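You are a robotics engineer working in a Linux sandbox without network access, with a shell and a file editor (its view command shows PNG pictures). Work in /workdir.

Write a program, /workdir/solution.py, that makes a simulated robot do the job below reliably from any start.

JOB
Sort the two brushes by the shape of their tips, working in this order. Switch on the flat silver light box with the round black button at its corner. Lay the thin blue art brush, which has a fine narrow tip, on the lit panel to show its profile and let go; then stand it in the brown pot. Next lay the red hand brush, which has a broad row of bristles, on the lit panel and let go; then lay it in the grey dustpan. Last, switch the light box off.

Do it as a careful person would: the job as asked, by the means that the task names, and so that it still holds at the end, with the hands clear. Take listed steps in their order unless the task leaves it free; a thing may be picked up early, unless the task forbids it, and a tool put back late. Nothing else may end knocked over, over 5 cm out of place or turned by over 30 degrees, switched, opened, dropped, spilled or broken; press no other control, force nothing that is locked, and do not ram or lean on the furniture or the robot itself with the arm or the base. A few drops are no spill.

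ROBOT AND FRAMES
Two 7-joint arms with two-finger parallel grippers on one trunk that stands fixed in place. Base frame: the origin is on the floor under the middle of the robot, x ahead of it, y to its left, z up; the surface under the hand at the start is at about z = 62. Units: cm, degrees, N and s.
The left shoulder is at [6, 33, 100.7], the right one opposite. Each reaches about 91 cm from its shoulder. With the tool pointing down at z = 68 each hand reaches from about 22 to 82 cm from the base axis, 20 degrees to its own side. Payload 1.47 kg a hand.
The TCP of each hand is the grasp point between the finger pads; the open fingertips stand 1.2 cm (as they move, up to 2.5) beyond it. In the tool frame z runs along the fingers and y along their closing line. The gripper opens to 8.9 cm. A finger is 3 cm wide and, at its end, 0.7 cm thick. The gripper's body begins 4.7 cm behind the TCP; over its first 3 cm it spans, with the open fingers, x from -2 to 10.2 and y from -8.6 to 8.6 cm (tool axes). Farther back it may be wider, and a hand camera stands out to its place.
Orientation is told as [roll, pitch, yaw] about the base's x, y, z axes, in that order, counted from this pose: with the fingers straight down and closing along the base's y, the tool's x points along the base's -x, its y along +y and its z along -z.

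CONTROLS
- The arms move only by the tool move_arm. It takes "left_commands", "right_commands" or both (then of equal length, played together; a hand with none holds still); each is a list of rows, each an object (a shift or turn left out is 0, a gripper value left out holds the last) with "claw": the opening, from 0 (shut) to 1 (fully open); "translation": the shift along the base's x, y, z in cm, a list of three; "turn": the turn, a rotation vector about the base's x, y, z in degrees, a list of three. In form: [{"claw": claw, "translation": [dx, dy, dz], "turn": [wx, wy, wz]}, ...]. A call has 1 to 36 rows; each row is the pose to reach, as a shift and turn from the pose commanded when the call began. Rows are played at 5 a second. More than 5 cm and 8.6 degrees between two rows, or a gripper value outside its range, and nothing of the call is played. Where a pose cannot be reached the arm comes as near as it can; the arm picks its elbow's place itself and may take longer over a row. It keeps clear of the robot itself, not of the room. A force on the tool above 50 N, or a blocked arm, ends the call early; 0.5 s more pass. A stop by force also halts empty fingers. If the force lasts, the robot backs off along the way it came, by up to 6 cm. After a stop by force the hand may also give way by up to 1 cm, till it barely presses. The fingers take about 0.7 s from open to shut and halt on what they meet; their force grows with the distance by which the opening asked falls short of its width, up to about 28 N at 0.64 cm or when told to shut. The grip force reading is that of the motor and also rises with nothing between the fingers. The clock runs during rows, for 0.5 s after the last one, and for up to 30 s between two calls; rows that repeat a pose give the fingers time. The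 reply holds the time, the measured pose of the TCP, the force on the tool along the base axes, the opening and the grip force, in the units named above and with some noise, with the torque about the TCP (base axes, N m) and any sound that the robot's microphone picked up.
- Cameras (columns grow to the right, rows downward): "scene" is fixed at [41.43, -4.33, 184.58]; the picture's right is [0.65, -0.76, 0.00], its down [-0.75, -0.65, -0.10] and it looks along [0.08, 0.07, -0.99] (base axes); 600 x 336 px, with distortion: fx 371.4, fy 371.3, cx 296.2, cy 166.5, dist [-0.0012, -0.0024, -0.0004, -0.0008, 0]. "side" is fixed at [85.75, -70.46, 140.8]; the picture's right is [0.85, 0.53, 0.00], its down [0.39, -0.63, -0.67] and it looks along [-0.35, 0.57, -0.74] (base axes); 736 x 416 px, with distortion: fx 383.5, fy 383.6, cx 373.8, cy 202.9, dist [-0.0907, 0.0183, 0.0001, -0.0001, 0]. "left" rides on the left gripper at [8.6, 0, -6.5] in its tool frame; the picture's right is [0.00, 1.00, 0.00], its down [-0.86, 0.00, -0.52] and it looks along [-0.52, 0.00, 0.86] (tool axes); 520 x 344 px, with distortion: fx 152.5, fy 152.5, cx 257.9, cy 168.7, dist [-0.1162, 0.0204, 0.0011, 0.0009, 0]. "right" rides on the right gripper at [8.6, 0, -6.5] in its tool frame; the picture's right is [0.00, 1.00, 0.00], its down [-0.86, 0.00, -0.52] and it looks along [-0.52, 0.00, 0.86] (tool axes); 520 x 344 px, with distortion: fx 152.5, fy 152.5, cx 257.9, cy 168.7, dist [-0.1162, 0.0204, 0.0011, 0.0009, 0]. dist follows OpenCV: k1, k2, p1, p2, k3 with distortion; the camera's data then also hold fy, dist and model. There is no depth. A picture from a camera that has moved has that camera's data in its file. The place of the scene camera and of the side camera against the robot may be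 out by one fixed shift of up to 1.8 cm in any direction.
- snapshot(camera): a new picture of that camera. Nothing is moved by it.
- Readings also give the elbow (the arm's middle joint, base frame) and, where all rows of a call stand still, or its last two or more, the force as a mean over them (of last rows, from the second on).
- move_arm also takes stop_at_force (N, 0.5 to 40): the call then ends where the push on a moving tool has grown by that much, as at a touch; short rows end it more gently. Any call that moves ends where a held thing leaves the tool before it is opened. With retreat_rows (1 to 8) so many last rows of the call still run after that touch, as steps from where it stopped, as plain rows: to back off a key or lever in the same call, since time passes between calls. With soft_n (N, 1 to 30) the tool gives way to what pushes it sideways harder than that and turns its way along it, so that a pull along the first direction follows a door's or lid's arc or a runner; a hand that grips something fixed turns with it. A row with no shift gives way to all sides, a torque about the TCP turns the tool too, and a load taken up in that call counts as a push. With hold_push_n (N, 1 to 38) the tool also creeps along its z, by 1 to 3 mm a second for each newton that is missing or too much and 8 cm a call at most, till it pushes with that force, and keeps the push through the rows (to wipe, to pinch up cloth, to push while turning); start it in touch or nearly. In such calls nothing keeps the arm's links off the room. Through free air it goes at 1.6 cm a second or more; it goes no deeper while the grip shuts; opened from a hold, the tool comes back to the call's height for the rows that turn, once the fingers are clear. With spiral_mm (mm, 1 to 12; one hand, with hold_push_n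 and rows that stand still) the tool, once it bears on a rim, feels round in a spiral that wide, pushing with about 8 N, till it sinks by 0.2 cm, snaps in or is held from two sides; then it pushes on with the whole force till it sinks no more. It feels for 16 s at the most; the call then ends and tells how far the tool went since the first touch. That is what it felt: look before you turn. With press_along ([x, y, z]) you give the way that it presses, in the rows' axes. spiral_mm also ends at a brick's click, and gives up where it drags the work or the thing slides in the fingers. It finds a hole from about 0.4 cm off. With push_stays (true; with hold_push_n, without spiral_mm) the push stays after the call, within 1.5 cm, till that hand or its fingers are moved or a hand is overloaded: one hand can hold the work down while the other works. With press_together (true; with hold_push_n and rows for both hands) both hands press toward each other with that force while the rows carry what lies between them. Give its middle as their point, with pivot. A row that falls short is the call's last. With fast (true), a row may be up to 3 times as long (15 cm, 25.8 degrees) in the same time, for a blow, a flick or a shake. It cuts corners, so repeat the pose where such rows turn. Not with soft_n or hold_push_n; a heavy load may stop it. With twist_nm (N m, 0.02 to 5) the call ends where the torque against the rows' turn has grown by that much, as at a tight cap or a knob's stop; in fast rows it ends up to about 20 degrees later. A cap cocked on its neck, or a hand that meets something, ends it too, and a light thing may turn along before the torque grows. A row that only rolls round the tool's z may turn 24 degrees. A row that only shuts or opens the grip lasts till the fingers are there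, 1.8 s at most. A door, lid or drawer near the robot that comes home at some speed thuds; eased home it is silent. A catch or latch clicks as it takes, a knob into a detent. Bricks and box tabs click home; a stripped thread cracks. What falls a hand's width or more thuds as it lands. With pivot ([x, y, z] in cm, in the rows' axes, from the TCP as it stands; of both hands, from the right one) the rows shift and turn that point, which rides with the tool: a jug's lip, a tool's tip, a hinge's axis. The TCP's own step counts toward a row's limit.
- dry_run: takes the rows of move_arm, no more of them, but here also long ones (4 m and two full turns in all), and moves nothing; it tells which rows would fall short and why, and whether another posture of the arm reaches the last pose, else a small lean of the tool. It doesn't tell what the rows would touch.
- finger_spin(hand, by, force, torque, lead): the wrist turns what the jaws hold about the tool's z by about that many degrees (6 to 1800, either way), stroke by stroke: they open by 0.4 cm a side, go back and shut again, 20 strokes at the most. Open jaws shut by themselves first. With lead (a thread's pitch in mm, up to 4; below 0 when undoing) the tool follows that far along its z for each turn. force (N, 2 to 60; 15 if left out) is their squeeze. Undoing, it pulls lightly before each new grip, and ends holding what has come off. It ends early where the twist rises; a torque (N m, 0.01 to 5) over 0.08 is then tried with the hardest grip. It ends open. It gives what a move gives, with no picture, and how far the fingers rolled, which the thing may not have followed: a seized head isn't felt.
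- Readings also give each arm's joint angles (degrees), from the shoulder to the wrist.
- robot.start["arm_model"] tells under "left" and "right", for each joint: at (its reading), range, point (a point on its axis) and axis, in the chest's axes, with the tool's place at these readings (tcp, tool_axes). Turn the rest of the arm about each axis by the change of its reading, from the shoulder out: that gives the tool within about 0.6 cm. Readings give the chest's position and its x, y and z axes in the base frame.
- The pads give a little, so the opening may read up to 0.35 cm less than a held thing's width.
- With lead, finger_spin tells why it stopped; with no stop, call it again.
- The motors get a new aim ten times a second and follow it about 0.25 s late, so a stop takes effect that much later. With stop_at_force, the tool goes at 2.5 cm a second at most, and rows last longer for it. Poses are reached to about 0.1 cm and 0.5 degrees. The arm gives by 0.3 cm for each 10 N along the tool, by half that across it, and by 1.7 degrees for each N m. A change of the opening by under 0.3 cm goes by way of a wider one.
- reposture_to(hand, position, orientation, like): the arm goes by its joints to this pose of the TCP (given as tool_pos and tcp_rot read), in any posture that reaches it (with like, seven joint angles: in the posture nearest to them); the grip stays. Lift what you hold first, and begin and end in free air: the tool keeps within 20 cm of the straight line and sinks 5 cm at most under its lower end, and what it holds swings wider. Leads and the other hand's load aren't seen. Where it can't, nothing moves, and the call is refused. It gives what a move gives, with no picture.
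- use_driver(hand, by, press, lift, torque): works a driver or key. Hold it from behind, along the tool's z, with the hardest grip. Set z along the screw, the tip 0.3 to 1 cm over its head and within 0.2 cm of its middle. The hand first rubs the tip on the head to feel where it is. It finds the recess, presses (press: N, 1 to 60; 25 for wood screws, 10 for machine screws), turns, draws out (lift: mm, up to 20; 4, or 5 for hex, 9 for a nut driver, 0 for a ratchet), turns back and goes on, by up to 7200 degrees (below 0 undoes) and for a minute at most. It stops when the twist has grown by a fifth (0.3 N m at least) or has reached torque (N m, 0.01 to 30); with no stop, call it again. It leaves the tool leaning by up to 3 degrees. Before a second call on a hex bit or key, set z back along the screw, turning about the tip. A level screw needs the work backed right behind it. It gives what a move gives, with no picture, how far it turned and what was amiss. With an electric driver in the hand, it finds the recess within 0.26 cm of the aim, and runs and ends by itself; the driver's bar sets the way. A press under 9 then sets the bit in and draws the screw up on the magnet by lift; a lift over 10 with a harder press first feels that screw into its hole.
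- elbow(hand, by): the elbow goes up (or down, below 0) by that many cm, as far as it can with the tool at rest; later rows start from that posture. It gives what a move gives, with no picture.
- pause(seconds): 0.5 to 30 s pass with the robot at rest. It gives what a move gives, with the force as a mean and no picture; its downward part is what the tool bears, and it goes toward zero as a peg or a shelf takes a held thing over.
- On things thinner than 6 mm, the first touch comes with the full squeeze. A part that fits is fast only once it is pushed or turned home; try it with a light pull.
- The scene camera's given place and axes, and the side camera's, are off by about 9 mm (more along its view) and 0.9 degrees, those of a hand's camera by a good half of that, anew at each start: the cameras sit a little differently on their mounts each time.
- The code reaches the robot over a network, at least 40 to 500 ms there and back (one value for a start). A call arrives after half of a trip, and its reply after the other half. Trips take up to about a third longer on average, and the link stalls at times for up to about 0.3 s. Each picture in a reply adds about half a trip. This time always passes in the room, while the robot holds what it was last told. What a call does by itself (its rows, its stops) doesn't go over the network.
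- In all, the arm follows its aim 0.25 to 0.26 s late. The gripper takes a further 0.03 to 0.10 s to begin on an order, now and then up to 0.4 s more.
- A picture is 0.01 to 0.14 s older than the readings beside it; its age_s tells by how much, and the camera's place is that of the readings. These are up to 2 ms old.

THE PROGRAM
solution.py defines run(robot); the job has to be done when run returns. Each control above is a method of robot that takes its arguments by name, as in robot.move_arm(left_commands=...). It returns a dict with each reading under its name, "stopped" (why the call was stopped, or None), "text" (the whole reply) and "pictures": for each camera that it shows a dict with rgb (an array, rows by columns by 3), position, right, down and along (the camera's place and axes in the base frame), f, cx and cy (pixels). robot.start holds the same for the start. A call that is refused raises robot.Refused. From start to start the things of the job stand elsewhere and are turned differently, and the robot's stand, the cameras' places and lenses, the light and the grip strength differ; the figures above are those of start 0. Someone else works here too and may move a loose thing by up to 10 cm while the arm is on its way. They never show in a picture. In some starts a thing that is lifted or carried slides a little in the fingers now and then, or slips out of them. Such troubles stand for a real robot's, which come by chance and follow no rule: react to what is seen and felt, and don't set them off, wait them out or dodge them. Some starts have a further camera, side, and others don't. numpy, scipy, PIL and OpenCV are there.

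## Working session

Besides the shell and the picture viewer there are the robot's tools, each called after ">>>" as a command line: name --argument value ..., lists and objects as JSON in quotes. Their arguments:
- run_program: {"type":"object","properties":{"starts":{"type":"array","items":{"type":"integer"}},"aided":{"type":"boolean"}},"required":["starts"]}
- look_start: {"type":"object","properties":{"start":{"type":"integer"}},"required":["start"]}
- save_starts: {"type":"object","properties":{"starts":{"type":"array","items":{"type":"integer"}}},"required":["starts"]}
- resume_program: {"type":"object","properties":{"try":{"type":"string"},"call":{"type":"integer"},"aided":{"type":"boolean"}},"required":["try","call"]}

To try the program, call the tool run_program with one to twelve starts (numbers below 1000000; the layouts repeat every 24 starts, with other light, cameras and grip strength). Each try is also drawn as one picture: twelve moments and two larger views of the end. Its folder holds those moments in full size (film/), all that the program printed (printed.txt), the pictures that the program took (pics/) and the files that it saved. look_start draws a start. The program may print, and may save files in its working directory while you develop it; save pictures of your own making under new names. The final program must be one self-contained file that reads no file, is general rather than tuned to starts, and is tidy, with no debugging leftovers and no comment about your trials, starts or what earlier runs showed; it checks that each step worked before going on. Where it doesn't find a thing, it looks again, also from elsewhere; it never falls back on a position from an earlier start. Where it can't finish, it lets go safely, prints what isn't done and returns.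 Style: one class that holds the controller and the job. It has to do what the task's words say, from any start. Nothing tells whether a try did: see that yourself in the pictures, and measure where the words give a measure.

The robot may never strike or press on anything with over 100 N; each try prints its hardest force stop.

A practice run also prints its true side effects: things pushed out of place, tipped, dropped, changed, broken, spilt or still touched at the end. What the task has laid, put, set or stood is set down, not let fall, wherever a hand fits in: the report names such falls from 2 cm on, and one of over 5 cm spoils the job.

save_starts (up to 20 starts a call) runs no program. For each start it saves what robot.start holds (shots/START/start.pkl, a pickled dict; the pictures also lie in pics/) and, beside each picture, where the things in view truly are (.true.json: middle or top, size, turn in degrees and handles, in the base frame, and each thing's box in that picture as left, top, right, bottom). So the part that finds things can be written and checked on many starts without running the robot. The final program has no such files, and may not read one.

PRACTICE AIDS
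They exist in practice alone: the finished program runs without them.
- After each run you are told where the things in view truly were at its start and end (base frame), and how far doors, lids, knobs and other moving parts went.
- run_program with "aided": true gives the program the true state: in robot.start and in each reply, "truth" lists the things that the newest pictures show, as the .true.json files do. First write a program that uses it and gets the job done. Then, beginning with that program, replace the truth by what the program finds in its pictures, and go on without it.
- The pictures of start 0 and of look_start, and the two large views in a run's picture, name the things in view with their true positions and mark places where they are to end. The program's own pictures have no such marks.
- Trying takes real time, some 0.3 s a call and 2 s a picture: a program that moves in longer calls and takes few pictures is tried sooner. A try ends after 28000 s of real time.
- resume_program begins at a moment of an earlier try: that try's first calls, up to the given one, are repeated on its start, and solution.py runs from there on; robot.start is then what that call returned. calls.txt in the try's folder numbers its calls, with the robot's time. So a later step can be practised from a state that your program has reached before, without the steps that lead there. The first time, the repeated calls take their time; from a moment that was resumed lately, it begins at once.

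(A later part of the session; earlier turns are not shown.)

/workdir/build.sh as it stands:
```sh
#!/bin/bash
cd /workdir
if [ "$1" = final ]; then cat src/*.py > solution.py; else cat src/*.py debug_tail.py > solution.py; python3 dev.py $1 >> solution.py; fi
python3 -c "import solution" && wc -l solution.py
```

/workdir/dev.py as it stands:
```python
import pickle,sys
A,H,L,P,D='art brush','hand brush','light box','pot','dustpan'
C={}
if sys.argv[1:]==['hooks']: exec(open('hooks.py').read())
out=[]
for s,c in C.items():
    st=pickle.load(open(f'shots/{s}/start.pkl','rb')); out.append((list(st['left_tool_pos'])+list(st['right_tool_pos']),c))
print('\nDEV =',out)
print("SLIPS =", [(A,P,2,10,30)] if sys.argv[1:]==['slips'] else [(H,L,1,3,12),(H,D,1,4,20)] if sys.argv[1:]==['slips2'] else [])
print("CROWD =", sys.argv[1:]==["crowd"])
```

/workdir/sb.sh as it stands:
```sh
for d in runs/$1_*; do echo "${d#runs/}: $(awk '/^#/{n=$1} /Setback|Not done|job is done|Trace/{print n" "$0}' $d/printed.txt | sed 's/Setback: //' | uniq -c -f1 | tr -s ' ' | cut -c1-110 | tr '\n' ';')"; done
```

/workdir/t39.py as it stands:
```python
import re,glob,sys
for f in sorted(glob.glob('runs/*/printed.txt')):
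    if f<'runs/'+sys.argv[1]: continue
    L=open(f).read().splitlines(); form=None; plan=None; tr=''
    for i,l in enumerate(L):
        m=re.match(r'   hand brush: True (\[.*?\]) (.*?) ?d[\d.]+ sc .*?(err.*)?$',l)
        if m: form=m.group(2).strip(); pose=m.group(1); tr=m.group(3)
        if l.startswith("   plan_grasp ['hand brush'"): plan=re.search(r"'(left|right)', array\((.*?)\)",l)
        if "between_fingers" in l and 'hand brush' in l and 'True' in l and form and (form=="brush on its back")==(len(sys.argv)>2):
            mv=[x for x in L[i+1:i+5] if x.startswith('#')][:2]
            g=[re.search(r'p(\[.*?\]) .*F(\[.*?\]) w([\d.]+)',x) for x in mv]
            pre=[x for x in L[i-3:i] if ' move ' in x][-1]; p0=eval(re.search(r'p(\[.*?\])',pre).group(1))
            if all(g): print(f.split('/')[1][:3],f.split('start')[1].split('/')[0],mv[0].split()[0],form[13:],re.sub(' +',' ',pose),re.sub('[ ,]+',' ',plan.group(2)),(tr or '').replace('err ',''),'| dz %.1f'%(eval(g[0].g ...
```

```bash
cd /workdir; ./build.sh final; bash sb.sh 047; python3 t39.py 047; grep -c . ef.out; grep 'WRONG\|NONE' ef.out | cut -c1-150
```

```text
1458 solution.py
047_start19:  1 #52 the art brush is not between the fingers; 1 #64 the art brush is not in the fingers; 1 #124 the hand brush is not in the fingers; 4 #130 the hand brush is not between the fingers; 1 #182 The job is done.;
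047_start20:  2 #66 the hand brush is not in the fingers; 1 #115 The job is done.;
047_start21:  1 #44 the art brush is not between the fingers; 2 #91 the hand brush is not in the fingers; 1 #121 the hand brush is not between the fingers; 1 #145 the light box did not switch; 1 #152 The job is done.;
047_start22:  1 #67 the hand brush is not in the fingers; 2 #81 the hand brush is not between the fingers; 1 #133 the hand brush is not in the fingers; 1 #166 The job is done.;
047_start28:  2 #60 the hand brush is not in the fingers; 2 #93 the hand brush is not between the fingers; 2 #113 the hand brush is not in the fingers; 1 #148 The job is done.;
047_start32:  1 #61 the hand brush is not in the fingers; 1 #69 the hand brush is not between the fingers; 1 #96 the hand brush is not in the fingers; 1 #122 The job is done.;
047_start33:  1 #57 the hand brush is not in the fingers; 1 #64 the hand brush is not between the fingers; 1 #93 the hand brush is not in the fingers; 4 #101 the hand brush is not between the fingers; 1 #149 the hand brush does not lie well within the dustpan; 1 #172 The job is done.;
047_start4:  2 #62 the hand brush is not in the fingers; 2 #80 the hand brush is not between the fingers; 1 #120 the hand brush is not in the fingers; 1 #143 The job is done.;
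047_start43:  1 #23 the art brush is not between the fingers; 1 #81 caught again; 1 #87 the hand brush does not lie well within the light box; 1 #110 the hand brush is not in the fingers; 1 #140 The job is done.;
047_start46:  1 #62 the hand brush is not in the fingers; 1 #90 the hand brush is not between the fingers; 1 #109 the hand brush is not in the fingers; 1 #132 the light box did not switch; 1 #142 The job is done.;
047_start5:  2 #61 the hand brush is not in the fingers; 3 #79 the hand brush is not between the fingers; 1 #129 the hand brush is not in the fingers; 1 #155 The job is done.;
047_start9:  1 #57 the hand brush is not in the fingers; 2 #64 the hand brush is not between the fingers; 1 #103 the fingers have missed the hand brush; 1 #113 the hand brush is not between the fingers; 5 #128 the hand brush was not seen to lie still; 1 #182 the light box did not switch; 1 #191 Not done: lay the hand brush on the lit panel; lay the hand brush in the dustpan;
047 19 #164 left [ 66.1 -23.6 62. 304.9] [ 5.9 2.2 5.4 0. 15. ] [-0.9 -0.9] 1 tilt 88 | dz 0.3 [0.1, 0.0, 4.4] 1.71 > 1.64 TOUCH
047 22 #108 left [ 52.2 -1.5 62. 323.1] [ 3.4 2.2 5.4 0. 25. ] [-1.4 -0.4] 1 tilt 75 | dz 0.4 [-0.3, -0.4, 7.1] 2.0 > 1.7 TOUCH
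047 22 #129 left [72. 3.6 64.2 88.4] [ 2.8 2.2 5.3 180. -42. ] [1.  0.2] -1 tilt 90 | dz 0.0 [-1.3, -0.8, 1.8] 1.68 > 1.65 
047 28 #69 right [ 55.2 3.3 62. 258. ] [ 5.1 -2.2 5.4 0. -15. ] [ 0.9 -0.1] 0 tilt 90 | dz 0.0 [0.8, -0.3, 0.5] 1.61 > 1.61 
047 28 #81 right [ 75.9 1.4 64.2 240. ] [ 5.1 -2.2 5.4 0. -15. ] [ 0.6 -0.6] -0 tilt 90 | dz 0.1 [-0.4, -1.2, 3.1] 1.62 > 1.62 
047 28 #112 right [ 76.8 -12.6 64.2 211.6] [ 5.7 -2.2 5.4 0. -30. ] [ 0.3 -0.9] -0 tilt 90 | dz 0.2 [-1.3, 0.2, 3.6] 1.63 > 0.01 
047 28 #122 right [ 76.4 -12.4 64.2 212.9] [ 5.7 -2.2 5.4 0. -30. ] [ 0.2 -0.9] -0 tilt 90 | dz 0.1 [0.6, 0.4, 2.4] 1.63 > 0.0 
047 28 #131 right [ 75.9 -11.6 64.2 221.6] [ 5.7 -2.2 5.4 0. -30. ] [ 0.4 -0.8] 1 tilt 90 | dz 0.1 [-0.9, 0.0, 2.6] 1.61 > 1.61 
047 4 #71 left [ 61.7 -0.4 64.2 270.4] [ 5.7 2.2 5.4 0. -30. ] [-1. -0.] 0 tilt 90 | dz 0.1 [0.4, -0.3, 2.4] 1.61 > 0.0 
047 4 #105 left [ 61.8 -0.6 64.2 269.9] [ 6.2 2.2 5.3 0. -42. ] [-0.9 -0.1] 1 tilt 90 | dz 0.1 [-0.4, -0.4, 3.1] 1.6 > 1.6 
047 4 #117 left [ 76. 2.2 64.2 240.4] [ 5.7 2.2 5.4 0. -30. ] [-1.1  0.3] 0 tilt 90 | dz 0.2 [0.5, -0.6, 2.9] 1.67 > 1.61 
047 4 #129 left [ 65.8 -33.6 62. 160.6] [4.5 2.2 5.1 0. 0. ] [-0.1  1.1] 2 tilt 90 | dz 0.2 [-0.1, 0.2, 2.8] 1.6 > 1.6 TOUCH
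047 5 #71 left [ 48.6 -7.5 62. 106.4] [ 3.9 2.2 5.4 0. 15. ] [ 1.5 -0.5] -1 tilt 90 | dz 0.1 [-1.1, -0.4, 2.8] 1.68 > 1.62 
047 5 #110 left [ 53.5 -0.6 62. 102. ] [ 3.3 2.2 5.4 180. -30. ] [1.  0.6] -0 tilt 99 | dz 0.1 [-3.2, -0.1, 4.5] 1.72 > 1.61 
047 5 #126 left [67.2 5.6 64.2 89.2] [ 3.9 2.2 5.4 0. 15. ] [ 1.2 -0.7] -1 tilt 90 | dz 0.1 [-1.5, 0.5, 2.9] 1.68 > 1.68 
047 5 #140 left [ 70.5 -36.1 62. 49.4] [ 4.5 2.2 5.1 180. 0. ] [ 0.9 -0.9] 0 tilt 90 | dz 0.2 [-2.2, 0.0, 4.2] 1.68 > 1.62 TOUCH
047 9 #101 left [ 47.7 6.1 64.2 317.2] [ 3.9 2.2 5.4 0. 15. ] [-1.3 -0.9] -2 tilt 73 | dz 0.2 [-0.3, 0.6, 2.3] 0.01 > 4.02 
250
035_start1 100 176.0 NONE
start20 19 tilt 0 3 WRONG [-2.8 -2.4 -3.9] -179 [(0.61, 0.61), 0, (0.6, 0.67), (0.6, 0.72)]
035_start8 128 177.0 NONE
045_start13 68 177.0 NONE
045_start13 82 177.0 NONE
045_start13 84 177.0 NONE
045_start8 78 177.0 NONE
020_start37 89 177.0 NONE
020_start38 10 0.0 NONE
```

```bash
cd /workdir && awk '/SLIP/{f=1} f' runs/047_start9/printed.txt | grep -v '^   pot\|^   dustpan: False' | cut -c1-175 | head -60
```

```text
SLIP at [ 52.    2.6  74.  134.2   0.1] edge 12.1 pot [50.9 48.9] w 0.0
Setback: the hand brush is not in the fingers
#58 move l t145 p[54.61, 2.98, 84.16] r[0.1, 0.1, 149.9] F[0.5, -0.4, 1.0] w8.87 q[45, 28, -16, 102, 10, 51, -5] 
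#59 snap left
   hand brush: True [ 48.3   6.3  62.  319. ] brush on its left d0.9 sc [(0.66, 1.0), 0, (0.94, 1.0), (0.6, 0.91)] err [-0.6 -0.6] -1 tilt 73
   plan_grasp ['hand brush', 'light box'] -> (np.float64(7.338999759196627), 'left', array([  3.9,   2.2,   5.4, 180. , -15. ]), 0)  (1.2s)
#60 elbo l t148 p[54.6, 2.97, 84.13] r[0.1, 0.0, 149.9] F[1.2, 0.3, 0.1] w8.87 q[45, 28, -16, 102, 10, 51, -5] 
#61 move l t151 p[50.18, 7.38, 78.98] r[0.1, 14.7, 139.0] F[0.3, -0.6, 0.8] w3.95 q[39, 18, -8, 132, 18, 16, -26] 
#62 snap left
   hand brush: True [ 48.3   6.2  62.  319. ] brush on its left d0.7 sc [(0.66, 1.0), 0, (0.98, 1.0), (0.66, 0.96)] err [-0.6 -0.7] -1 tilt 73
#63 move l t155 p[50.86, 6.88, 76.07] r[0.1, 14.6, 139.0] F[0.0, 0.6, 0.3] w3.95 q[39, 24, -7, 130, 23, 13, -30] 
#64 move l t160 p[52.4, 5.41, 68.03] r[0.1, 14.6, 139.0] F[0.1, 0.7, 1.2] w3.95 q[33, 39, 0, 122, 25, 5, -33] stopped in row 22 (left hand): the force on the tool changed by a
Setback: the hand brush is not between the fingers
#65 move l t162 p[50.92, 6.96, 76.18] r[0.1, 14.8, 139.0] F[0.4, -0.3, 0.9] w3.95 q[38, 24, -6, 130, 22, 13, -29] 
#66 move l t165 p[51.81, 4.28, 84.05] r[0.1, 0.4, 149.9] F[-0.7, 0.6, 0.6] w8.88 q[46, 22, -15, 110, 8, 48, -3] 
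#67 snap left
   hand brush: True [ 48.3   6.3  62.  318.8] brush on its left d0.9 sc [(0.65, 1.0), 0, (0.96, 1.0), (0.6, 0.84)] err [-0.6 -0.7] -1 tilt 73
   plan_grasp ['hand brush', 'light box'] -> (np.float64(7.618177878303021), 'right', array([  3.3,   2.2,   5.4, 180. , -30. ]), 0)  (1.2s)
#68 move l t173 p[45.09, 32.99, 109.87] r[-0.1, 0.5, 28.1] F[-0.8, 0.4, 0.5] w8.88 q[26, -18, -22, 112, -6, 85, -146] 
#69 move r t177 p[50.86, -3.77, 93.74] r[0.0, 14.7, -124.4] F[-0.1, 0.2, -0.1] w3.98 q[11, 6, 20, 120, 6, 41, -28] 
#70 move r t182 p[47.71, 9.72, 77.71] r[-0.2, 29.9, 138.7] F[-0.4, -0.5, 0.5] w4.06 q[57, 41, -2, 93, -36, 55, 119] 
#71 snap right
   hand brush: True [ 48.    6.4  64.2 319.2] brush on its left d0.6 sc [(0.69, 1.0), (0.7, 1.0), (0.89, 1.0), (0.66, 0.96)] err [-0.9 -0.6] -1 tilt 73
   plan_grasp ['hand brush', 'light box'] -> (np.float64(6.415345619437022), 'left', array([  4.5,   2.2,   5.1, 180. ,   0. ]), 0)  (1.4s)
#72 move r t189 p[50.84, -3.92, 93.68] r[0.0, 15.1, -124.7] F[-0.9, 0.2, -0.4] w8.87 q[10, 6, 21, 120, 6, 41, -28] 
#73 move r t194 p[45.04, -33.0, 109.61] r[0.1, 0.0, -28.2] F[-0.2, 0.1, 0.0] w8.87 q[0, -17, 0, 113, 0, 84, -152] 
#74 elbo l t195 p[45.1, 32.99, 109.86] r[-0.1, 0.5, 28.1] F[-0.9, 0.1, -0.1] w8.88 q[26, -18, -22, 112, -6, 85, -146] 
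#75 move l t200 p[52.81, 5.21, 81.38] r[-0.1, 0.4, 139.1] F[0.5, -0.1, -0.5] w4.0 q[30, 25, 1, 110, -1, 44, -10] 
#76 snap left
   hand brush: True [ 48.    6.6  62.  319. ] brush on its left d0.8 sc [(0.64, 1.0), 0, (0.9, 1.0), (0.6, 0.81)] err [-0.9 -0.4] -1 tilt 73
   plan_grasp ['hand brush', 'light box'] -> (np.float64(7.607982484893821), 'right', array([  3.3,   2.2,   5.4, 180. , -30. ]), 0)  (1.3s)
#77 move l t207 p[45.02, 33.07, 109.85] r[-0.2, 0.2, 27.9] F[0.2, -0.3, 0.0] w8.84 q[4, -17, -4, 112, -1, 84, -151] 
#78 move r t212 p[50.77, -3.61, 93.69] r[0.1, 15.1, -124.6] F[-0.5, -0.1, -0.7] w3.95 q[12, 6, 20, 120, 6, 41, -28] 
#79 move r t216 p[47.5, 10.14, 77.79] r[-0.3, 30.1, 138.9] F[0.1, -0.5, -0.2] w3.95 q[55, 42, 1, 92, -38, 56, 121] 
#80 snap right
   hand brush: True [ 48.    6.4  62.  318.9] brush on its left d0.7 sc [(0.67, 0.98), (0.73, 1.0), (0.91, 1.0), (0.71, 0.99)] err [-0.9 -0.6] -1 tilt 73
#81 move r t220 p[48.46, 8.89, 75.18] r[-0.2, 30.1, 139.0] F[0.3, 0.4, 0.1] w3.95 q[54, 44, 0, 93, -39, 53, 121] 
#82 move r t226 p[51.58, 6.22, 68.13] r[-0.2, 30.1, 139.0] F[-0.2, -0.6, 0.9] w3.97 q[52, 52, -3, 91, -41, 45, 122] stopped in row 21 (right hand): the force on the tool chang
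Setback: the hand brush is not between the fingers
#83 move r t228 p[48.47, 8.98, 75.24] r[0.1, 30.2, 138.8] F[-0.2, -0.9, 0.2] w3.96 q[54, 44, -1, 93, -38, 53, 121] 
#84 move r t232 p[51.42, 4.27, 83.95] r[0.1, -0.2, 149.8] F[-0.5, 0.5, 0.0] w8.87 q[34, 30, 6, 97, -4, 53, 72] 
#85 snap right
   hand brush: True [ 48.2   6.5  62.  318.6] brush on its left d0.9 sc [(0.66, 1.0), 0, (0.96, 1.0), (0.6, 0.84)] err [-0.8 -0.5] -0 tilt 73
   plan_grasp ['hand brush', 'light box'] -> (np.float64(7.9382316938718445), 'left', array([ 3.9,  2.2,  5.4,  0. , 15. ]), 0)  (1.3s)
#86 move r t239 p[52.61, -6.54, 96.83] r[0.4, 0.0, -119.4] F[0.2, -0.7, 0.6] w8.87 q[14, 13, 18, 101, -5, 66, -28] 
#87 move r t243 p[45.02, -33.01, 109.72] r[0.2, -0.3, -28.1] F[0.1, 0.3, 0.2] w8.87 q[2, -17, -2, 113, -1, 84, -151] 
#88 move l t249 p[52.14, 12.62, 94.52] r[-0.2, -7.0, 173.1] F[-0.2, 0.6, 0.6] w3.96 q[9, 13, 15, 103, -2, 71, 18] 
#89 move l t254 p[50.31, 7.71, 78.98] r[-0.2, -14.8, -41.4] F[-0.5, -0.3, 0.5] w3.96 q[33, 18, -2, 132, 14, 16, 156] 
#90 snap left
   hand brush: True [ 47.6   6.2  64.2 317.5] brush on its left d0.8 sc [(0.67, 0.77), (0.64, 0.92), (0.8, 0.87), (0.75, 1.0)] err [-1.4 -0.8] -1 tilt 73
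   plan_grasp ['hand brush', 'light box'] -> (np.float64(6.438174989152261), 'left', array([  4.5,   2.2,   5.1, 180. ,   0. ]), 0)  (1.4s)
#91 move l t262 p[51.41, 6.28, 80.27] r[-0.2, -7.1, -131.8] F[-0.1, 0.5, -0.2] w3.96 q[14, 26, 16, 113, 0, 44, 76] 
#92 move l t266 p[52.4, 4.84, 81.36] r[0.1, 0.2, 137.7] F[0.8, -0.4, 0.4] w3.96 q[6, 28, 28, 110, -17, 46, 1] 
#93 snap left
   hand brush: True [ 48.4   6.4  62.  318.7] brush on its left d0.8 sc [(0.64, 1.0), 0, (0.95, 1.0), (0.6, 0.81)] err [-0.6 -0.6] -0 tilt 73
   plan_grasp ['hand brush', 'light box'] -> (np.float64(8.047901774018577), 'left', array([ 3.9,  2.2,  5.4,  0. , 15. ]), 0)  (1.3s)
#94 elbo l t270 p[52.41, 4.87, 81.35] r[0.2, 0.2, 137.7] F[-0.2, 0.7, 0.5] w4.01 q[19, 26, 13, 110, -8, 45, -6] 
#95 move l t275 p[51.45, 6.23, 80.27] r[-0.3, -7.1, -131.7] F[0.3, -0.5, 0.8] w3.94 q[28, 25, 1, 112, 9, 45, 70] 
#96 move l t279 p[50.42, 7.57, 79.0] r[-0.2, -14.9, -41.4] F[0.1, -1.0, 0.1] w3.94 q[45, 19, -14, 132, 24, 17, 148] 
#97 snap left
```

```bash
cd /workdir; ls; ls bak; cat build.sh; wc -l src/*.py
```

```text
bak
bd.py
build.sh
ck.py
debug_tail.py
dev.py
dm.py
ds.py
e.py
e1.txt
e2.sh
e2.txt
eb.py
ec.py
ed.py
ef.out
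ef.py
eg.py
eg1.txt
eg2.txt
eh.py
es.py
ev.py
f.txt
f0.txt
f1.txt
f2.txt
fin.sh
fs.sh
fz.py
fz.sh
fz1.txt
fz2.out
fz3.out
hooks.py
kin.py
layouts.pkl
levels.pkl
lg.py
m.py
mm.py
mont.py
mv.sh
p2.sh
pics
probe_base.py
res0.pkl
res16.pkl
rp.py
runs
sb.sh
shots
sl.sh
solution.py
src
start0
starts.pkl
t1.py
t10.py
t11.py
t12.py
t13.py
t14.py
t15.py
t16.py
t17.py
t18.py
t19.py
t2.py
t20.py
t21.py
t22.py
t23.py
t24.py
t25.py
t26.py
t27.py
t28.py
t29.py
t3.py
t30.py
t31.py
t32.py
t33.py
t34.py
t35.py
t36.py
t37.py
t38.py
t39.py
t4.py
t40.py
t41.py
t42.py
t5.py
t6.py
t7.py
t8.py
t9.py
tab.py
tp.py
tv.py
tvs.py
v
vis.py
final_1830.py
full_1545.py
src_1510
src_1545
src_1725
src_1810
src_1900
#!/bin/bash
cd /workdir
if [ "$1" = final ]; then cat src/*.py > solution.py; else cat src/*.py debug_tail.py > solution.py; python3 dev.py $1 >> solution.py; fi
python3 -c "import solution" && wc -l solution.py
  177 src/10_head.py
  134 src/20_arm.py
  373 src/30_vision.py
  279 src/40_plan.py
  119 src/50_move.py
  376 src/60_job.py
 1458 total
```

```bash
cd /workdir; cat src/10_head.py src/40_plan.py
```

```text
"""Sort two brushes by the shape of their tips, showing each on a light box first.

Units are cm and degrees in the base frame. A tool pose is [x, y, z, yaw, tilt]: yaw is the
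heading that the hand camera faces, and a positive tilt swings the fingers toward it.
A thing's pose is [x, y, z of what it rests on, yaw].
"""
from contextlib import suppress

import cv2
import numpy as np
from scipy.spatial.transform import Rotation

HANDS = ("left", "right")
CAMERAS = ("scene", *HANDS)
SIDE = {"left": 1, "right": -1}
DESK_Z = 62.0
DESK_HALF = np.array([34.75, 48.5])
FULL_OPENING = 8.9
TOOL_DOWN = np.diag([-1.0, 1.0, -1.0])
FINGERTIPS = np.array([[1.5, -4.8, 0.93], [1.5, 4.8, 0.93]])  # as the hand camera sees them, open
# Balls that fill an arm's links: a joint, a radius, and shifts from that joint along the last five axes.
LINK_BALLS = np.array([
    (1, 8.0, 0, 0, 0, 0, 0), (1, 8.0, -10, 0, 0, 0, 0), (1, 7.0, -20, 0, 0, 0, 0), (2, 7.0, 0, 0, 0, 0, 0),
    (3, 6.5, 0, 0, 0, 0, 0), (3, 6.5, 0, 7.5, 0, 0, 0), (4, 7.0, 0, 5, 30, 0, 0), (4, 6.5, 0, 0, 24, 0, 0),
    (4, 6.0, 0, 0, 16, 2, 0), (4, 5.0, 0, 0, 8, 8, 0), (5, 5.5, 0, 0, 0, 7.5, 0), (5, 6.0, 0, 0, 0, 0, 0),
    (6, 6.0, 0, 0, 0, 0, 9)])
ARM_GAP = 3.0  # what the robot itself keeps between its arms
FLIPPED = -15.0  # the sixth joint's angle below which the wrist is bent over backward, which shortens the reach
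WOOD_TONE = np.array([4.89, 4.72, 4.565])  # log colour of the desk under neutral light

BOX_HEIGHT = 2.2
BOX_HALF = np.array([16.0, 21.0])
BUTTON = np.array([-14.0, -16.5, 2.4])  # in the light box's frame
PANEL_MIDDLE = np.array([0.9, 0.0, BOX_HEIGHT])
PANEL_HALF = np.array([12.6, 18.5])
POT_RADIUS, POT_HEIGHT, POT_FLOOR = 3.8, 8.5, 0.7
PAN_HALF, PAN_FLOOR = np.array([17.3, 12.2]), 0.3
ART_HALF, ART_RADIUS = 11.25, 0.45  # the art brush's x points to its tip
ART_PROFILE = np.array([  # along it, over shaft, ferrule and hairs: how blue it looks, and how dark
    [-11.6, -10.8, -5.0, 2.0, 4.6, 5.3, 7.7, 8.5, 10.0, 11.5],
    [0.0, 0.15, 0.55, 0.85, 0.7, 0.2, 0.15, -0.25, -0.25, 0.0],
    [0.0, 0.2, 0.5, 0.7, 0.6, 0.3, 0.25, 0.6, 0.5, 0.0]])
PAN_MIDDLE = np.array([3.7, 0.0, PAN_FLOOR])  # the dustpan's x points to its lip
HAND_WEIGHT, HAND_BALANCE = 2.3, 3.7  # the hand brush's weight in N, and where along it that acts
ON_SIDE = {"brush on its left": 1, "brush on its right": -1}  # the hand brush on a side: where its back faces in y
LEAN = 12.0  # of the art brush as it is let go in the pot

# What to keep clear of: the margin wanted, and blocks (middle, half sizes, rounding) in the thing's frame.
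SOLIDS = {
    "robot": (4.0, [(0, 0, 37, 15, 46, 37, 0)]),
    "desk": (6.0, [(0, 97, 50, 200, 40, 150, 0), (76, 0, 50, 40, 200, 150, 0),  # the walls of its corner
                   (0, -101, 0, 200, 40, 18, 0), (-90, -101, 0, 50, 40, 45, 0)]),  # the bench beside it
    "light box": (1.5, [(0, 0, 1.1, 16, 21, 1.1, 0)]),
    "pot": (2.0, [(0, 0, 4.25, 0, 0, 4.25, POT_RADIUS)]),
    "dustpan": (2.0, [(-3.9, 0, 2.9, 0.8, 12.2, 2.9, 0), (-10.6, 0, 5.5, 6.6, 1.3, 1, 0)]
                + [(x, y, top / 2, 2.2, 0.4, top / 2, 0) for y in (-11.8, 11.8)
                   for x, top in ((-2, 5.5), (2.4, 5.2), (6.8, 3.4), (11.2, 1.6))]),
    "art brush": (1.0, [(0, 0, ART_RADIUS, ART_HALF, ART_RADIUS, ART_RADIUS, 0)]),
    "standing brush": (3.0, [(0, 0, 12, 0, 0, 12, 11)]),
    "hand brush": (2.0, [(6.3, 0, 3.9, 7.9, 1.8, 3.9, 0), (-7.8, 0, 6.5, 6.4, 1.2, 1.2, 0)]),  # x to its head
    "brush on its back": (2.0, [(6.3, 0, 3.4, 7.9, 1.8, 3.4, 0), (-7.8, 0, 1.2, 6.4, 1.2, 1.2, 0)]),
    **{form: (2.0, [(6.3, 0, 1.8, 7.9, 3.0, 1.8, 0), (-7.8, 3.7 * back, 3.0, 6.4, 1.0, 0.6, 0)])
       for form, back in ON_SIDE.items()},
}
FORMS = {"light box": ("light box", "lit panel"), "art brush": ("art brush", "standing brush"),
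         "hand brush": ("hand brush", "brush on its back", *ON_SIDE)}
TOO_COSTLY = 14.0
MOVABLE = ("pot", "dustpan", "hand brush", "art brush")
HOME = {"art brush": "pot", "hand brush": "dustpan"}
WIDTH = {"art brush": 0.9, "hand brush": 3.6, "brush on its back": 3.6, **dict.fromkeys(ON_SIDE, 1.65)}
TIP_HEIGHTS = {"art brush": [0.12], "hand brush": [3.8], "brush on its back": [1.0, 2.5],
               **dict.fromkeys(ON_SIDE, [2.6])}  # of the fingers above a brush's support, the best first
BLOCK_ASIDE = 2.2  # on its side, the hand brush is pinched by its block, which stands proud of the bristles
SKEWS = {"art brush": (0, -25, 25, -45, 45), "hand brush": (0, -15, 15, -30, 30),
         "brush on its back": (0, -25, 25)}
FINGER_CORNER = 1.3
HOVER = 12.0


class BrushSorter:
    """Finds the things with the cameras, plans on a model of the arms, and does the job."""

    def __init__(self, robot):
        self.robot = robot
        self.readings = dict(robot.start)
        self.arms = {hand: self.arm_model(hand) for hand in HANDS}
        self.aim = {hand: self.measured(hand) for hand in HANDS}  # the pose last commanded
        self.shapes = self.make_shapes()
        self.solids = dict(SOLIDS)
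        self.camera_shift = {hand: np.zeros(3) for hand in HANDS}
        self.wood = {}
        self.rays = {}
        self.things = {"robot": np.zeros(4)}  # poses
        self.doubt = {}  # how far each pose may be out
        self.form = {}  # how a brush lies, as a key of the shapes and solids
        self.holder = None
        self.held = None
        self.grasp = None  # the tool's pose in the held thing's frame
        self.way_back = {}  # for a hand that is down at its work, the clear pose that it came from
        self.shunned = {hand: [] for hand in HANDS}  # tool poses that led to nothing, each with a cost
        self.missed = np.zeros(4)  # where a close look last failed to show a thing
        self.handled = set()
        self.shining = False
        self.half_glow = None  # between the panel's look when dark and when lit

    # ------------------------------------------------------------------ geometry

    @staticmethod
    def ramp(value, low, high):
        return np.clip((value - low) / (high - low), 0.0, 1.0)

    @staticmethod
    def wrap(angle):
        return (angle + 180.0) % 360.0 - 180.0

    @classmethod
    def near(cls, pose, other, distance, angle=180):
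        return np.linalg.norm(pose[:3] - other[:3]) < distance and abs(cls.wrap(pose[3] - other[3])) <= angle

    @staticmethod
    def grid(*axes):
        return np.stack(np.meshgrid(*axes, indexing="ij"), -1).reshape(-1, len(axes)).astype(float)

    @staticmethod
    def heading(yaw):
        angle = np.radians(yaw)
        return np.stack([np.cos(angle), np.sin(angle), np.zeros_like(angle)], -1)

    @staticmethod
    def to_base(pose, point):
        """Points of a thing's frame in the base frame."""
        pose, point = np.asarray(pose), np.asarray(point)
        cos, sin = np.cos(np.radians(pose[..., 3])), np.sin(np.radians(pose[..., 3]))
        return np.stack([pose[..., 0] + cos * point[..., 0] - sin * point[..., 1],
                         pose[..., 1] + sin * point[..., 0] + cos * point[..., 1],
                         pose[..., 2] + point[..., 2]], -1)

    @staticmethod
    def to_local(pose, point):
        """Points of the base frame in a thing's frame."""
        cos, sin = np.cos(np.radians(pose[3])), np.sin(np.radians(pose[3]))
        return (np.asarray(point) - pose[:3]) @ np.array([[cos, -sin, 0], [sin, cos, 0], [0, 0, 1]])

    @classmethod
    def compose(cls, pose, inner):
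        """A thing's or tool's pose, given in another thing's frame, in the base frame."""
        pose, inner = np.asarray(pose, float), np.asarray(inner, float)
        place = cls.to_base(pose, inner)
        rest = np.broadcast_to(inner[..., 3:], place.shape[:-1] + inner[..., 3:].shape[-1:]).copy()
        rest[..., 0] += pose[..., 3]
        return np.concatenate([place, rest], -1)

    @classmethod
    def held_pose(cls, tool, grasp):
        """The pose of a thing that a tool at this pose holds with this grasp."""
        pose = np.zeros_like(tool[..., :4])
        pose[..., 3] = tool[..., 3] - grasp[..., 3]
        pose[..., :3] = tool[..., :3] - cls.to_base(pose, grasp)
        return pose

    @classmethod
    def backed_off(cls, pose, distance):
        """Tool poses drawn back along the fingers."""
        pose = np.array(pose, float)
        pose[..., :3] -= distance * cls.tool_axes(pose)[..., 2]
        return pose

    @classmethod
    def tool_axes(cls, pose):
        """The tool's x, y and z as columns."""
        pose = np.asarray(pose, float)
        ahead, tilt = cls.heading(pose[..., 3]), np.radians(pose[..., 4:5])
        up = np.array([0.0, 0.0, 1.0])
        x = -np.cos(tilt) * ahead - np.sin(tilt) * up
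        z = np.sin(tilt) * ahead - np.cos(tilt) * up
        return np.stack([x, np.cross(z, x), z], -1)

    # ------------------------------------------------------------------ planning

    @staticmethod
    def strain(gap, margin):
        """A cost that is slight where a gap exceeds its margin, and 10 where none is left."""
        return 10 * np.exp(np.minimum(-3 * gap / margin, 4))

    def crowding(self, balls, without=()):
        """The cost of each row of balls for coming near the room and the things."""
        cost = np.zeros(len(balls))
        balls = balls.astype(np.float32)
        for name, pose in self.things.items():
            if name in without or name == self.held:
                continue
            margin, blocks = self.solids[self.form.get(name, name)]
            local = self.to_local(pose, balls[..., :3]).astype(np.float32)
            gap = np.inf
            for block in np.array(blocks, np.float32):
                beyond = np.maximum(np.abs(local - block[:3]) - block[3:6], 0)
                flat = np.maximum(np.hypot(beyond[..., 0], beyond[..., 1]) - block[6], 0)
                gap = np.minimum(gap, np.hypot(flat, beyond[..., 2]))
            cost += self.strain((gap - balls[..., 3]).min(1), margin)
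        return cost

    def awkwardness(self, hand, joints, misses, carried, without=()):
        """The cost of rows of joint angles: reach, joint stops, the other arm, the room and the things."""
        low, high = self.arms[hand]["range"].T
        room = np.minimum(joints - low, high - joints)
        room[:, 3] = np.minimum(joints[:, 3] - 40, room[:, 3])
        balls = self.arm_balls(hand, joints, carried)
        other = self.resting_balls(HANDS[hand == "left"])
        own = np.delete(balls, np.s_[len(LINK_BALLS)::2], 1)[:, :, None]
        apart = np.linalg.norm(own[..., :3] - other[:, :3], axis=3) - own[..., 3] - other[:, 3]
        return (self.strain(room, 18).sum(1) + 10 * misses + self.strain(apart.min((1, 2)) - ARM_GAP, 5)
                + self.crowding(balls, without))

    def rest_pose(self, hand, inward=0.0, tilt=0.0):
        """A high pose near the shoulder; swung inward, the hand camera overlooks the desk."""
        yaw = self.wrap(self.things["desk"][3]) - SIDE[hand] * inward
        wrist = self.arms[hand]["points"][1] + 39 * self.heading(yaw) + [0, 0, 34]
        return self.backed_off([*wrist, yaw + SIDE[hand] * 28, tilt], -25)

    def resting_balls(self, hand):
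        joints = self.posture(hand, self.rest_pose(hand)[None])[0]
        return self.arm_balls(hand, joints, np.array([[0, 0, -5, 8.0], [0, 0, -15, 7.0]]))[0]

    def pose_cost(self, hand, poses, opening, without):
        """The cost of working at tool poses (any array of them), coming in along the fingers."""
        cost = 0.0
        for distance in (0, 5, HOVER):
            near = self.backed_off(poses.reshape(-1, 5), distance)
            cost = np.maximum(cost, self.awkwardness(
                hand, *self.posture(hand, near), self.hand_balls(opening), without))
        for failed, penalty in self.shunned[hand]:
            alike = np.abs(self.wrap(near[:, 3:] - failed[3:])).max(1) < 12
            cost += penalty * (alike & (np.linalg.norm(near[:, :3] - failed[:3], axis=1) < HOVER))
        return cost.reshape(poses.shape[:-1])

    def grasps(self, name):
        """Ways to hold a brush, as tool poses in its frame, and how much each is disliked."""
        form = self.form[name]
        heights = TIP_HEIGHTS[form]
        if name == "art brush":
            along, flip, tilt, height = self.grid(
                [-6.5, -3.5, -1, 0.5, 2, 5.5], [0, 180], [-48, -35, -22, -11, 0, 11, 20], heights).T
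            dislike = np.abs(along + 0.5) * 0.12 + (tilt / 36) ** 2
        else:
            along, flip, tilt, height = self.grid(
                [1, 3, 5.5] if form == name else [4.5, 6.5], [0, 180], [-42, -30, -15, 0, 15, 25], heights).T
            dislike = np.abs(along - HAND_BALANCE) * 0.4 + np.abs(tilt) * 0.03 + height - heights[0]
        aside = np.full_like(along, BLOCK_ASIDE * ON_SIDE.get(form, 0))
        height = height + FINGER_CORNER * np.abs(np.sin(np.radians(tilt)))
        grasps = np.column_stack([along, aside, height, flip, tilt])
        return self.backed_off(grasps, self.finger_reach(WIDTH[form])), dislike

    def jaws(self, name, skew=0):
        return min(1.2 * WIDTH[self.form[name]] + 2.0 + 0.06 * abs(skew), FULL_OPENING)

    def taking_pose(self, name, grasp, skew):
        """The tool pose for a grasp. Fingers set askew turn the brush into line as they shut."""
        reach = self.finger_reach(WIDTH[self.form[name]])
        tips = self.backed_off(grasp, -reach) + [0, 0, 0, skew, 0]
        return self.compose(self.things[name], self.backed_off(tips, reach))

    def panel_margin(self, name, local):
        """How far a brush at these poses in the light box's frame lies inside the panel's edge."""
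        balls = self.thing_balls(name)
        middles = self.to_base(local[..., None, :], balls[:, :3]) - PANEL_MIDDLE
        return (PANEL_HALF - np.abs(middles[..., :2]) - balls[:, 3:]).min((-1, -2))

    def pan_offsets(self, local):
        """How far off the dustpan's middle the hand brush's middle and head lie, at these poses in its frame."""
        aside = 1.3 * ON_SIDE.get(self.form["hand brush"], 0)
        return [self.to_base(local, point) - PAN_MIDDLE for point in ([0, aside, 0], [6.3, 0, 0])]

    def brush_gap(self, places):
        """How far the hand brush at these poses is from the art brush, as seen from above."""
        balls = self.thing_balls("hand brush")
        local = self.to_local(self.things["art brush"], self.to_base(places[..., None, :], balls[:, :3]))
        return (np.hypot(np.maximum(np.abs(local[..., 0]) - ART_HALF, 0), local[..., 1]) - balls[:, 3]).min(-1)

    def lying_cost(self, name, places, without):
        """The cost of a brush at these poses for coming near the other things."""
        balls = self.thing_balls(name)
        middles = self.to_base(places[:, None], balls[:, :3])
        return self.crowding(np.dstack([middles, np.broadcast_to(balls[:, 3], middles.shape[:2])]), without)

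    def places(self, name, target):
        """Poses at which a brush can be put down at the target, and their costs."""
        if target == "pot":
            places = self.compose(self.things[target], self.grid(0, 0, 0, np.arange(0, 360, 15)))
            return places, np.zeros(len(places))
        frame = self.things[target]
        if target == "light box":
            local = self.grid(np.arange(-9, 6, 2.0), np.arange(-12, 13, 3.0), BOX_HEIGHT, np.arange(0, 360, 15))
            cost = self.strain(self.panel_margin(name, local), 3.0 if name == "art brush" else 1.5)
        elif target == "dustpan":
            local = self.grid(np.arange(3, 11, 1.0), np.arange(-6, 7, 1.0), PAN_FLOOR, np.arange(0, 360, 10))
            middle, head = self.pan_offsets(local)
            cost = middle ** 2 @ [0.09, 0.04, 0] + 0.04 * head[:, 0] ** 2 - (self.form[name] != name)
        else:  # on the desk near where it was: off the art brush, its head inside the edge and off the pan's lip
            frame = np.array([*self.things[name][:2], DESK_Z, self.things[name][3]])
            local = self.grid(np.arange(-36, 37, 3.0), np.arange(-10, 11, 2.0), 0, np.arange(-30, 31, 10))
            places = self.compose(frame, local)
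            head = self.to_base(places[:, None], self.grid([-4, 2, 8, 14], 0, 0))
            off_pan = (np.abs(self.to_local(self.things["dustpan"], head)[..., :2]) > PAN_HALF + 3).any(-1)
            free = (self.on_desk(head, -5) & off_pan).all(1)
            cost = self.strain(self.brush_gap(places), 12) + np.abs(local) @ [0.03, 0.03, 0, 0.01] + 9 * ~free
        places, cost = self.compose(frame, local[cost < 4]), cost[cost < 4]
        cost += self.lying_cost(name, places, self.touched(name, target))
        good = np.flatnonzero(cost < cost.min() + 1.5)
        good = good[np.argsort(np.linalg.norm(places[good, :2], axis=1))[:200]]
        if target == "light box":
            cost[good] += self.onward_cost(name, places[good])
        good = good[np.argsort(cost[good], kind="stable")[:70]]
        return places[good], cost[good]

    @staticmethod
    def touched(name, support):
        """What the fingers may come right up to, at work on a brush that lies on this support."""
        return (name, support) if support == "light box" else (name,)

    def endings(self, hand, name, target, grasps, places):
        """Tool poses [grasp, place] that put a brush down at these places of the target, and their costs."""
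        jaws, touched = self.jaws(name), self.touched(name, target)
        if target != "pot":
            poses = self.compose(places, grasps[:, None])
            return poses, self.pose_cost(hand, poses, jaws, touched)
        cos, sin = np.cos(np.radians(LEAN)), np.sin(np.radians(LEAN))
        along, _, above, flip, tilt = (grasps + [ART_HALF, 0, -ART_RADIUS, 0, 0]).T
        upright = np.column_stack([0.4 + along * sin - above * cos, 0 * along,
                                   POT_FLOOR + along * cos + above * sin, flip, tilt + 90 - LEAN])
        poses = self.compose(places, upright[:, None])
        fit = (flip == 0) & (tilt < -20) & (np.abs(along - 13.5) < 2)
        cost = np.full(poses.shape[:2], 99.0)
        if fit.any():
            cost[fit] = np.maximum(*[self.pose_cost(hand, poses[fit] + [0, 0, rise, 0, 0], jaws, touched)
                                     for rise in (0, POT_HEIGHT + 2)])
        return poses, cost

    def onward_cost(self, name, places):
        """For places on the panel, the least cost of taking a brush from there to where it belongs."""
        grasps, dislike = self.grasps(name)
        homes, fitting = self.places(name, HOME[name])
        best = np.full(len(places), TOO_COSTLY)
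        for hand in HANDS:
            ending = dislike + (fitting + self.endings(hand, name, HOME[name], grasps, homes)[1]).min(1)
            fit = np.argsort(ending)[:min(12, (ending < TOO_COSTLY).sum())]
            if len(fit):
                taking = self.endings(hand, name, "light box", grasps[fit], places)[1]
                best = np.minimum(best, (ending[fit, None] + taking).min(0))
        return best

    def plan_grasp(self, name, target, without=()):
        """The cost, hand, grasp and skew that best take a brush from where it lies to the target."""
        grasps, dislike = self.grasps(name)
        touched = self.touched(name, "light box" if self.things[name][2] > DESK_Z + 1 else "desk") + without
        places, fitting = self.places(name, target)
        skews = SKEWS.get(self.form[name], [0])
        plans = [(np.inf, None, None, 0)]
        for hand in HANDS:
            poses = self.wound(hand, [self.taking_pose(name, grasps, skew) for skew in skews])
            taking = dislike + [self.pose_cost(hand, row, self.jaws(name, skew), touched)
                                for row, skew in zip(poses, skews)]
            for cost, row, skew in zip(taking, poses, skews):
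                lying, lifted = (self.lying_cost(name, self.held_pose(row, grasps) + [0, 0, rise, 0], touched)
                                 for rise in (0, 6))
                cost += np.clip(lifted - lying, 0, 10)  # for being under a handle
                if skew:  # the fingers swing the brush round or, if tilted far, ride over it
                    cost += 4 + 0.03 * abs(skew) + 0.3 * np.minimum(lying, 10)
                    cost += 8 * (np.abs(grasps[:, 4]) + abs(skew) > 68)
            fit = np.flatnonzero(taking.min(0) < 2 * TOO_COSTLY)
            if len(fit):
                way = taking[:, fit].argmin(0)
                ends, cost = self.endings(hand, name, target, grasps[fit], places)
                cost = taking[way, fit] + (cost + fitting + self.detour(hand, poses[way, fit, None], ends)).min(1)
                plans.append((cost.min(), hand, grasps[fit[cost.argmin()]], skews[way[cost.argmin()]]))
        return min(plans, key=lambda plan: plan[0])

    def lies_badly(self, name):
        """Whether a brush had better be laid anew on the panel before it is taken to where it belongs."""
        if name == "art brush" and not self.lies_within(name, "light box"):
            return True  # only there is it sure to lie level, with ends that can be told apart
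        cost = self.plan_grasp(name, HOME[name])[0]
        return cost > TOO_COSTLY / 2 and cost > self.plan_grasp(name, "light box")[0] + 2

    def hindered(self, target, cost):
        """Whether the hand brush lying beside it is what makes the art brush this costly to take."""
        if cost < TOO_COSTLY / 2 or self.brush_gap(self.things["hand brush"]) > 6:
            return False
        return cost > self.plan_grasp("art brush", target, ("hand brush",))[0] + 4

    def plan_ending(self, target):
        """The cost and the tool pose at which the held brush is best put down at the target."""
        hand, name = self.holder, self.held
        places, fitting = self.places(name, target)
        ends, cost = self.endings(hand, name, target, self.grasp[None], places)
        cost = cost[0] + fitting + self.detour(hand, self.pose(hand), ends[0])
        return cost.min(), ends[0, cost.argmin()]

    def easiest(self, hand, poses):
        """Of some tool poses in free air, the one that suits the arm best, and its cost."""
        cost = self.awkwardness(hand, *self.posture(hand, poses), self.carried_balls(hand))
        cost += self.detour(hand, self.pose(hand), poses) + self.exposure(hand, poses)
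        return cost.min(), poses[cost.argmin()]

    def exposure(self, hand, poses):
        """The cost of carrying a load high, or near the desk's edge."""
        height = poses[..., 2] - DESK_Z
        inside = (DESK_HALF - np.abs(self.to_local(self.things["desk"], poses[..., :3])[..., :2])).min(-1)
        return (hand == self.holder) * (0.05 * height + 3 * self.ramp(height / 2 - inside, 0, 12))

    def detour(self, hand, start, ends):
        """A small cost for long ways and turns."""
        change = self.wound(hand, ends) - start
        return 0.02 * np.linalg.norm(change[..., :2], axis=-1) + 0.006 * np.abs(change[..., 3])

    @staticmethod
    def pace(corners, stride):
        """After how many rows each of these tool poses is reached, at a stride in cm."""
        change = np.diff(corners, axis=0)
        rows = np.maximum(np.linalg.norm(change[:, :3], axis=1) / stride, np.linalg.norm(change[:, 3:], axis=1) / 7.5)
        return np.append(0, np.cumsum(rows + 1e-6))

    def along(self, corners, shares, stride):
        """Tool poses at these shares of the way along some corners."""
        marks = self.pace(corners, stride)
        return np.column_stack([np.interp(shares * marks[-1], marks, column) for column in corners.T])

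    def route(self, hand, goal):
        """The corners of a clear way for the tool from where it is to the goal."""
        start, goal = self.pose(hand), self.wound(hand, goal)
        middle = (start + goal) / 2
        routes = []
        for rise in (None, 0, 4, 9, 16):
            for aside in np.vstack([np.zeros(3), *[r * self.heading(np.arange(0, 360, 60)) for r in (9, 20)]]):
                corners = np.array([start, start, middle + [*aside, 0, 0], goal, goal])
                if rise is not None:
                    corners[1:4, 2] = max(start[2], goal[2]) + rise
                routes.append(corners)
                if aside.any() and rise in (0, 9):
                    routes.append(np.array([start, [*corners[2, :3], *start[3:]], corners[2],
                                            [*corners[2, :3], *goal[3:]], goal]))
        routes = np.array(routes)
        paths = np.array([self.along(corners, np.linspace(0, 1, 36), 4.0) for corners in routes])
        joints, misses = self.follow(hand, self.joints(hand), paths)
        cost = self.awkwardness(hand, joints.reshape(-1, 7), 0.3 * misses.ravel(), self.carried_balls(hand))
        cost = cost.reshape(len(routes), -1)
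        effort = 0.03 * np.linalg.norm(np.diff(routes[..., :3], axis=1), axis=2).sum(1)
        effort += 0.06 * np.abs(joints[:, -1, 2])  # the elbow's swing out of its upright plane
        effort += 6 * (joints[:, -1, 5] < FLIPPED)
        effort += 4 * self.exposure(hand, paths).mean(1)
        given = cost[:, :1] * (np.linalg.norm(paths[..., :3] - start[:3], axis=2) < 4)  # by where the hand is now
        best = ((cost - given).max(1) + 2 * cost.mean(1) + effort).argmin()
        if cost[best].max() > max(TOO_COSTLY, cost[best, 0] + 2):
            self.shunned[hand].append((goal, 10))
            raise RuntimeError(f"no clear way for the {hand} hand")
        return routes[best, 1:]
```

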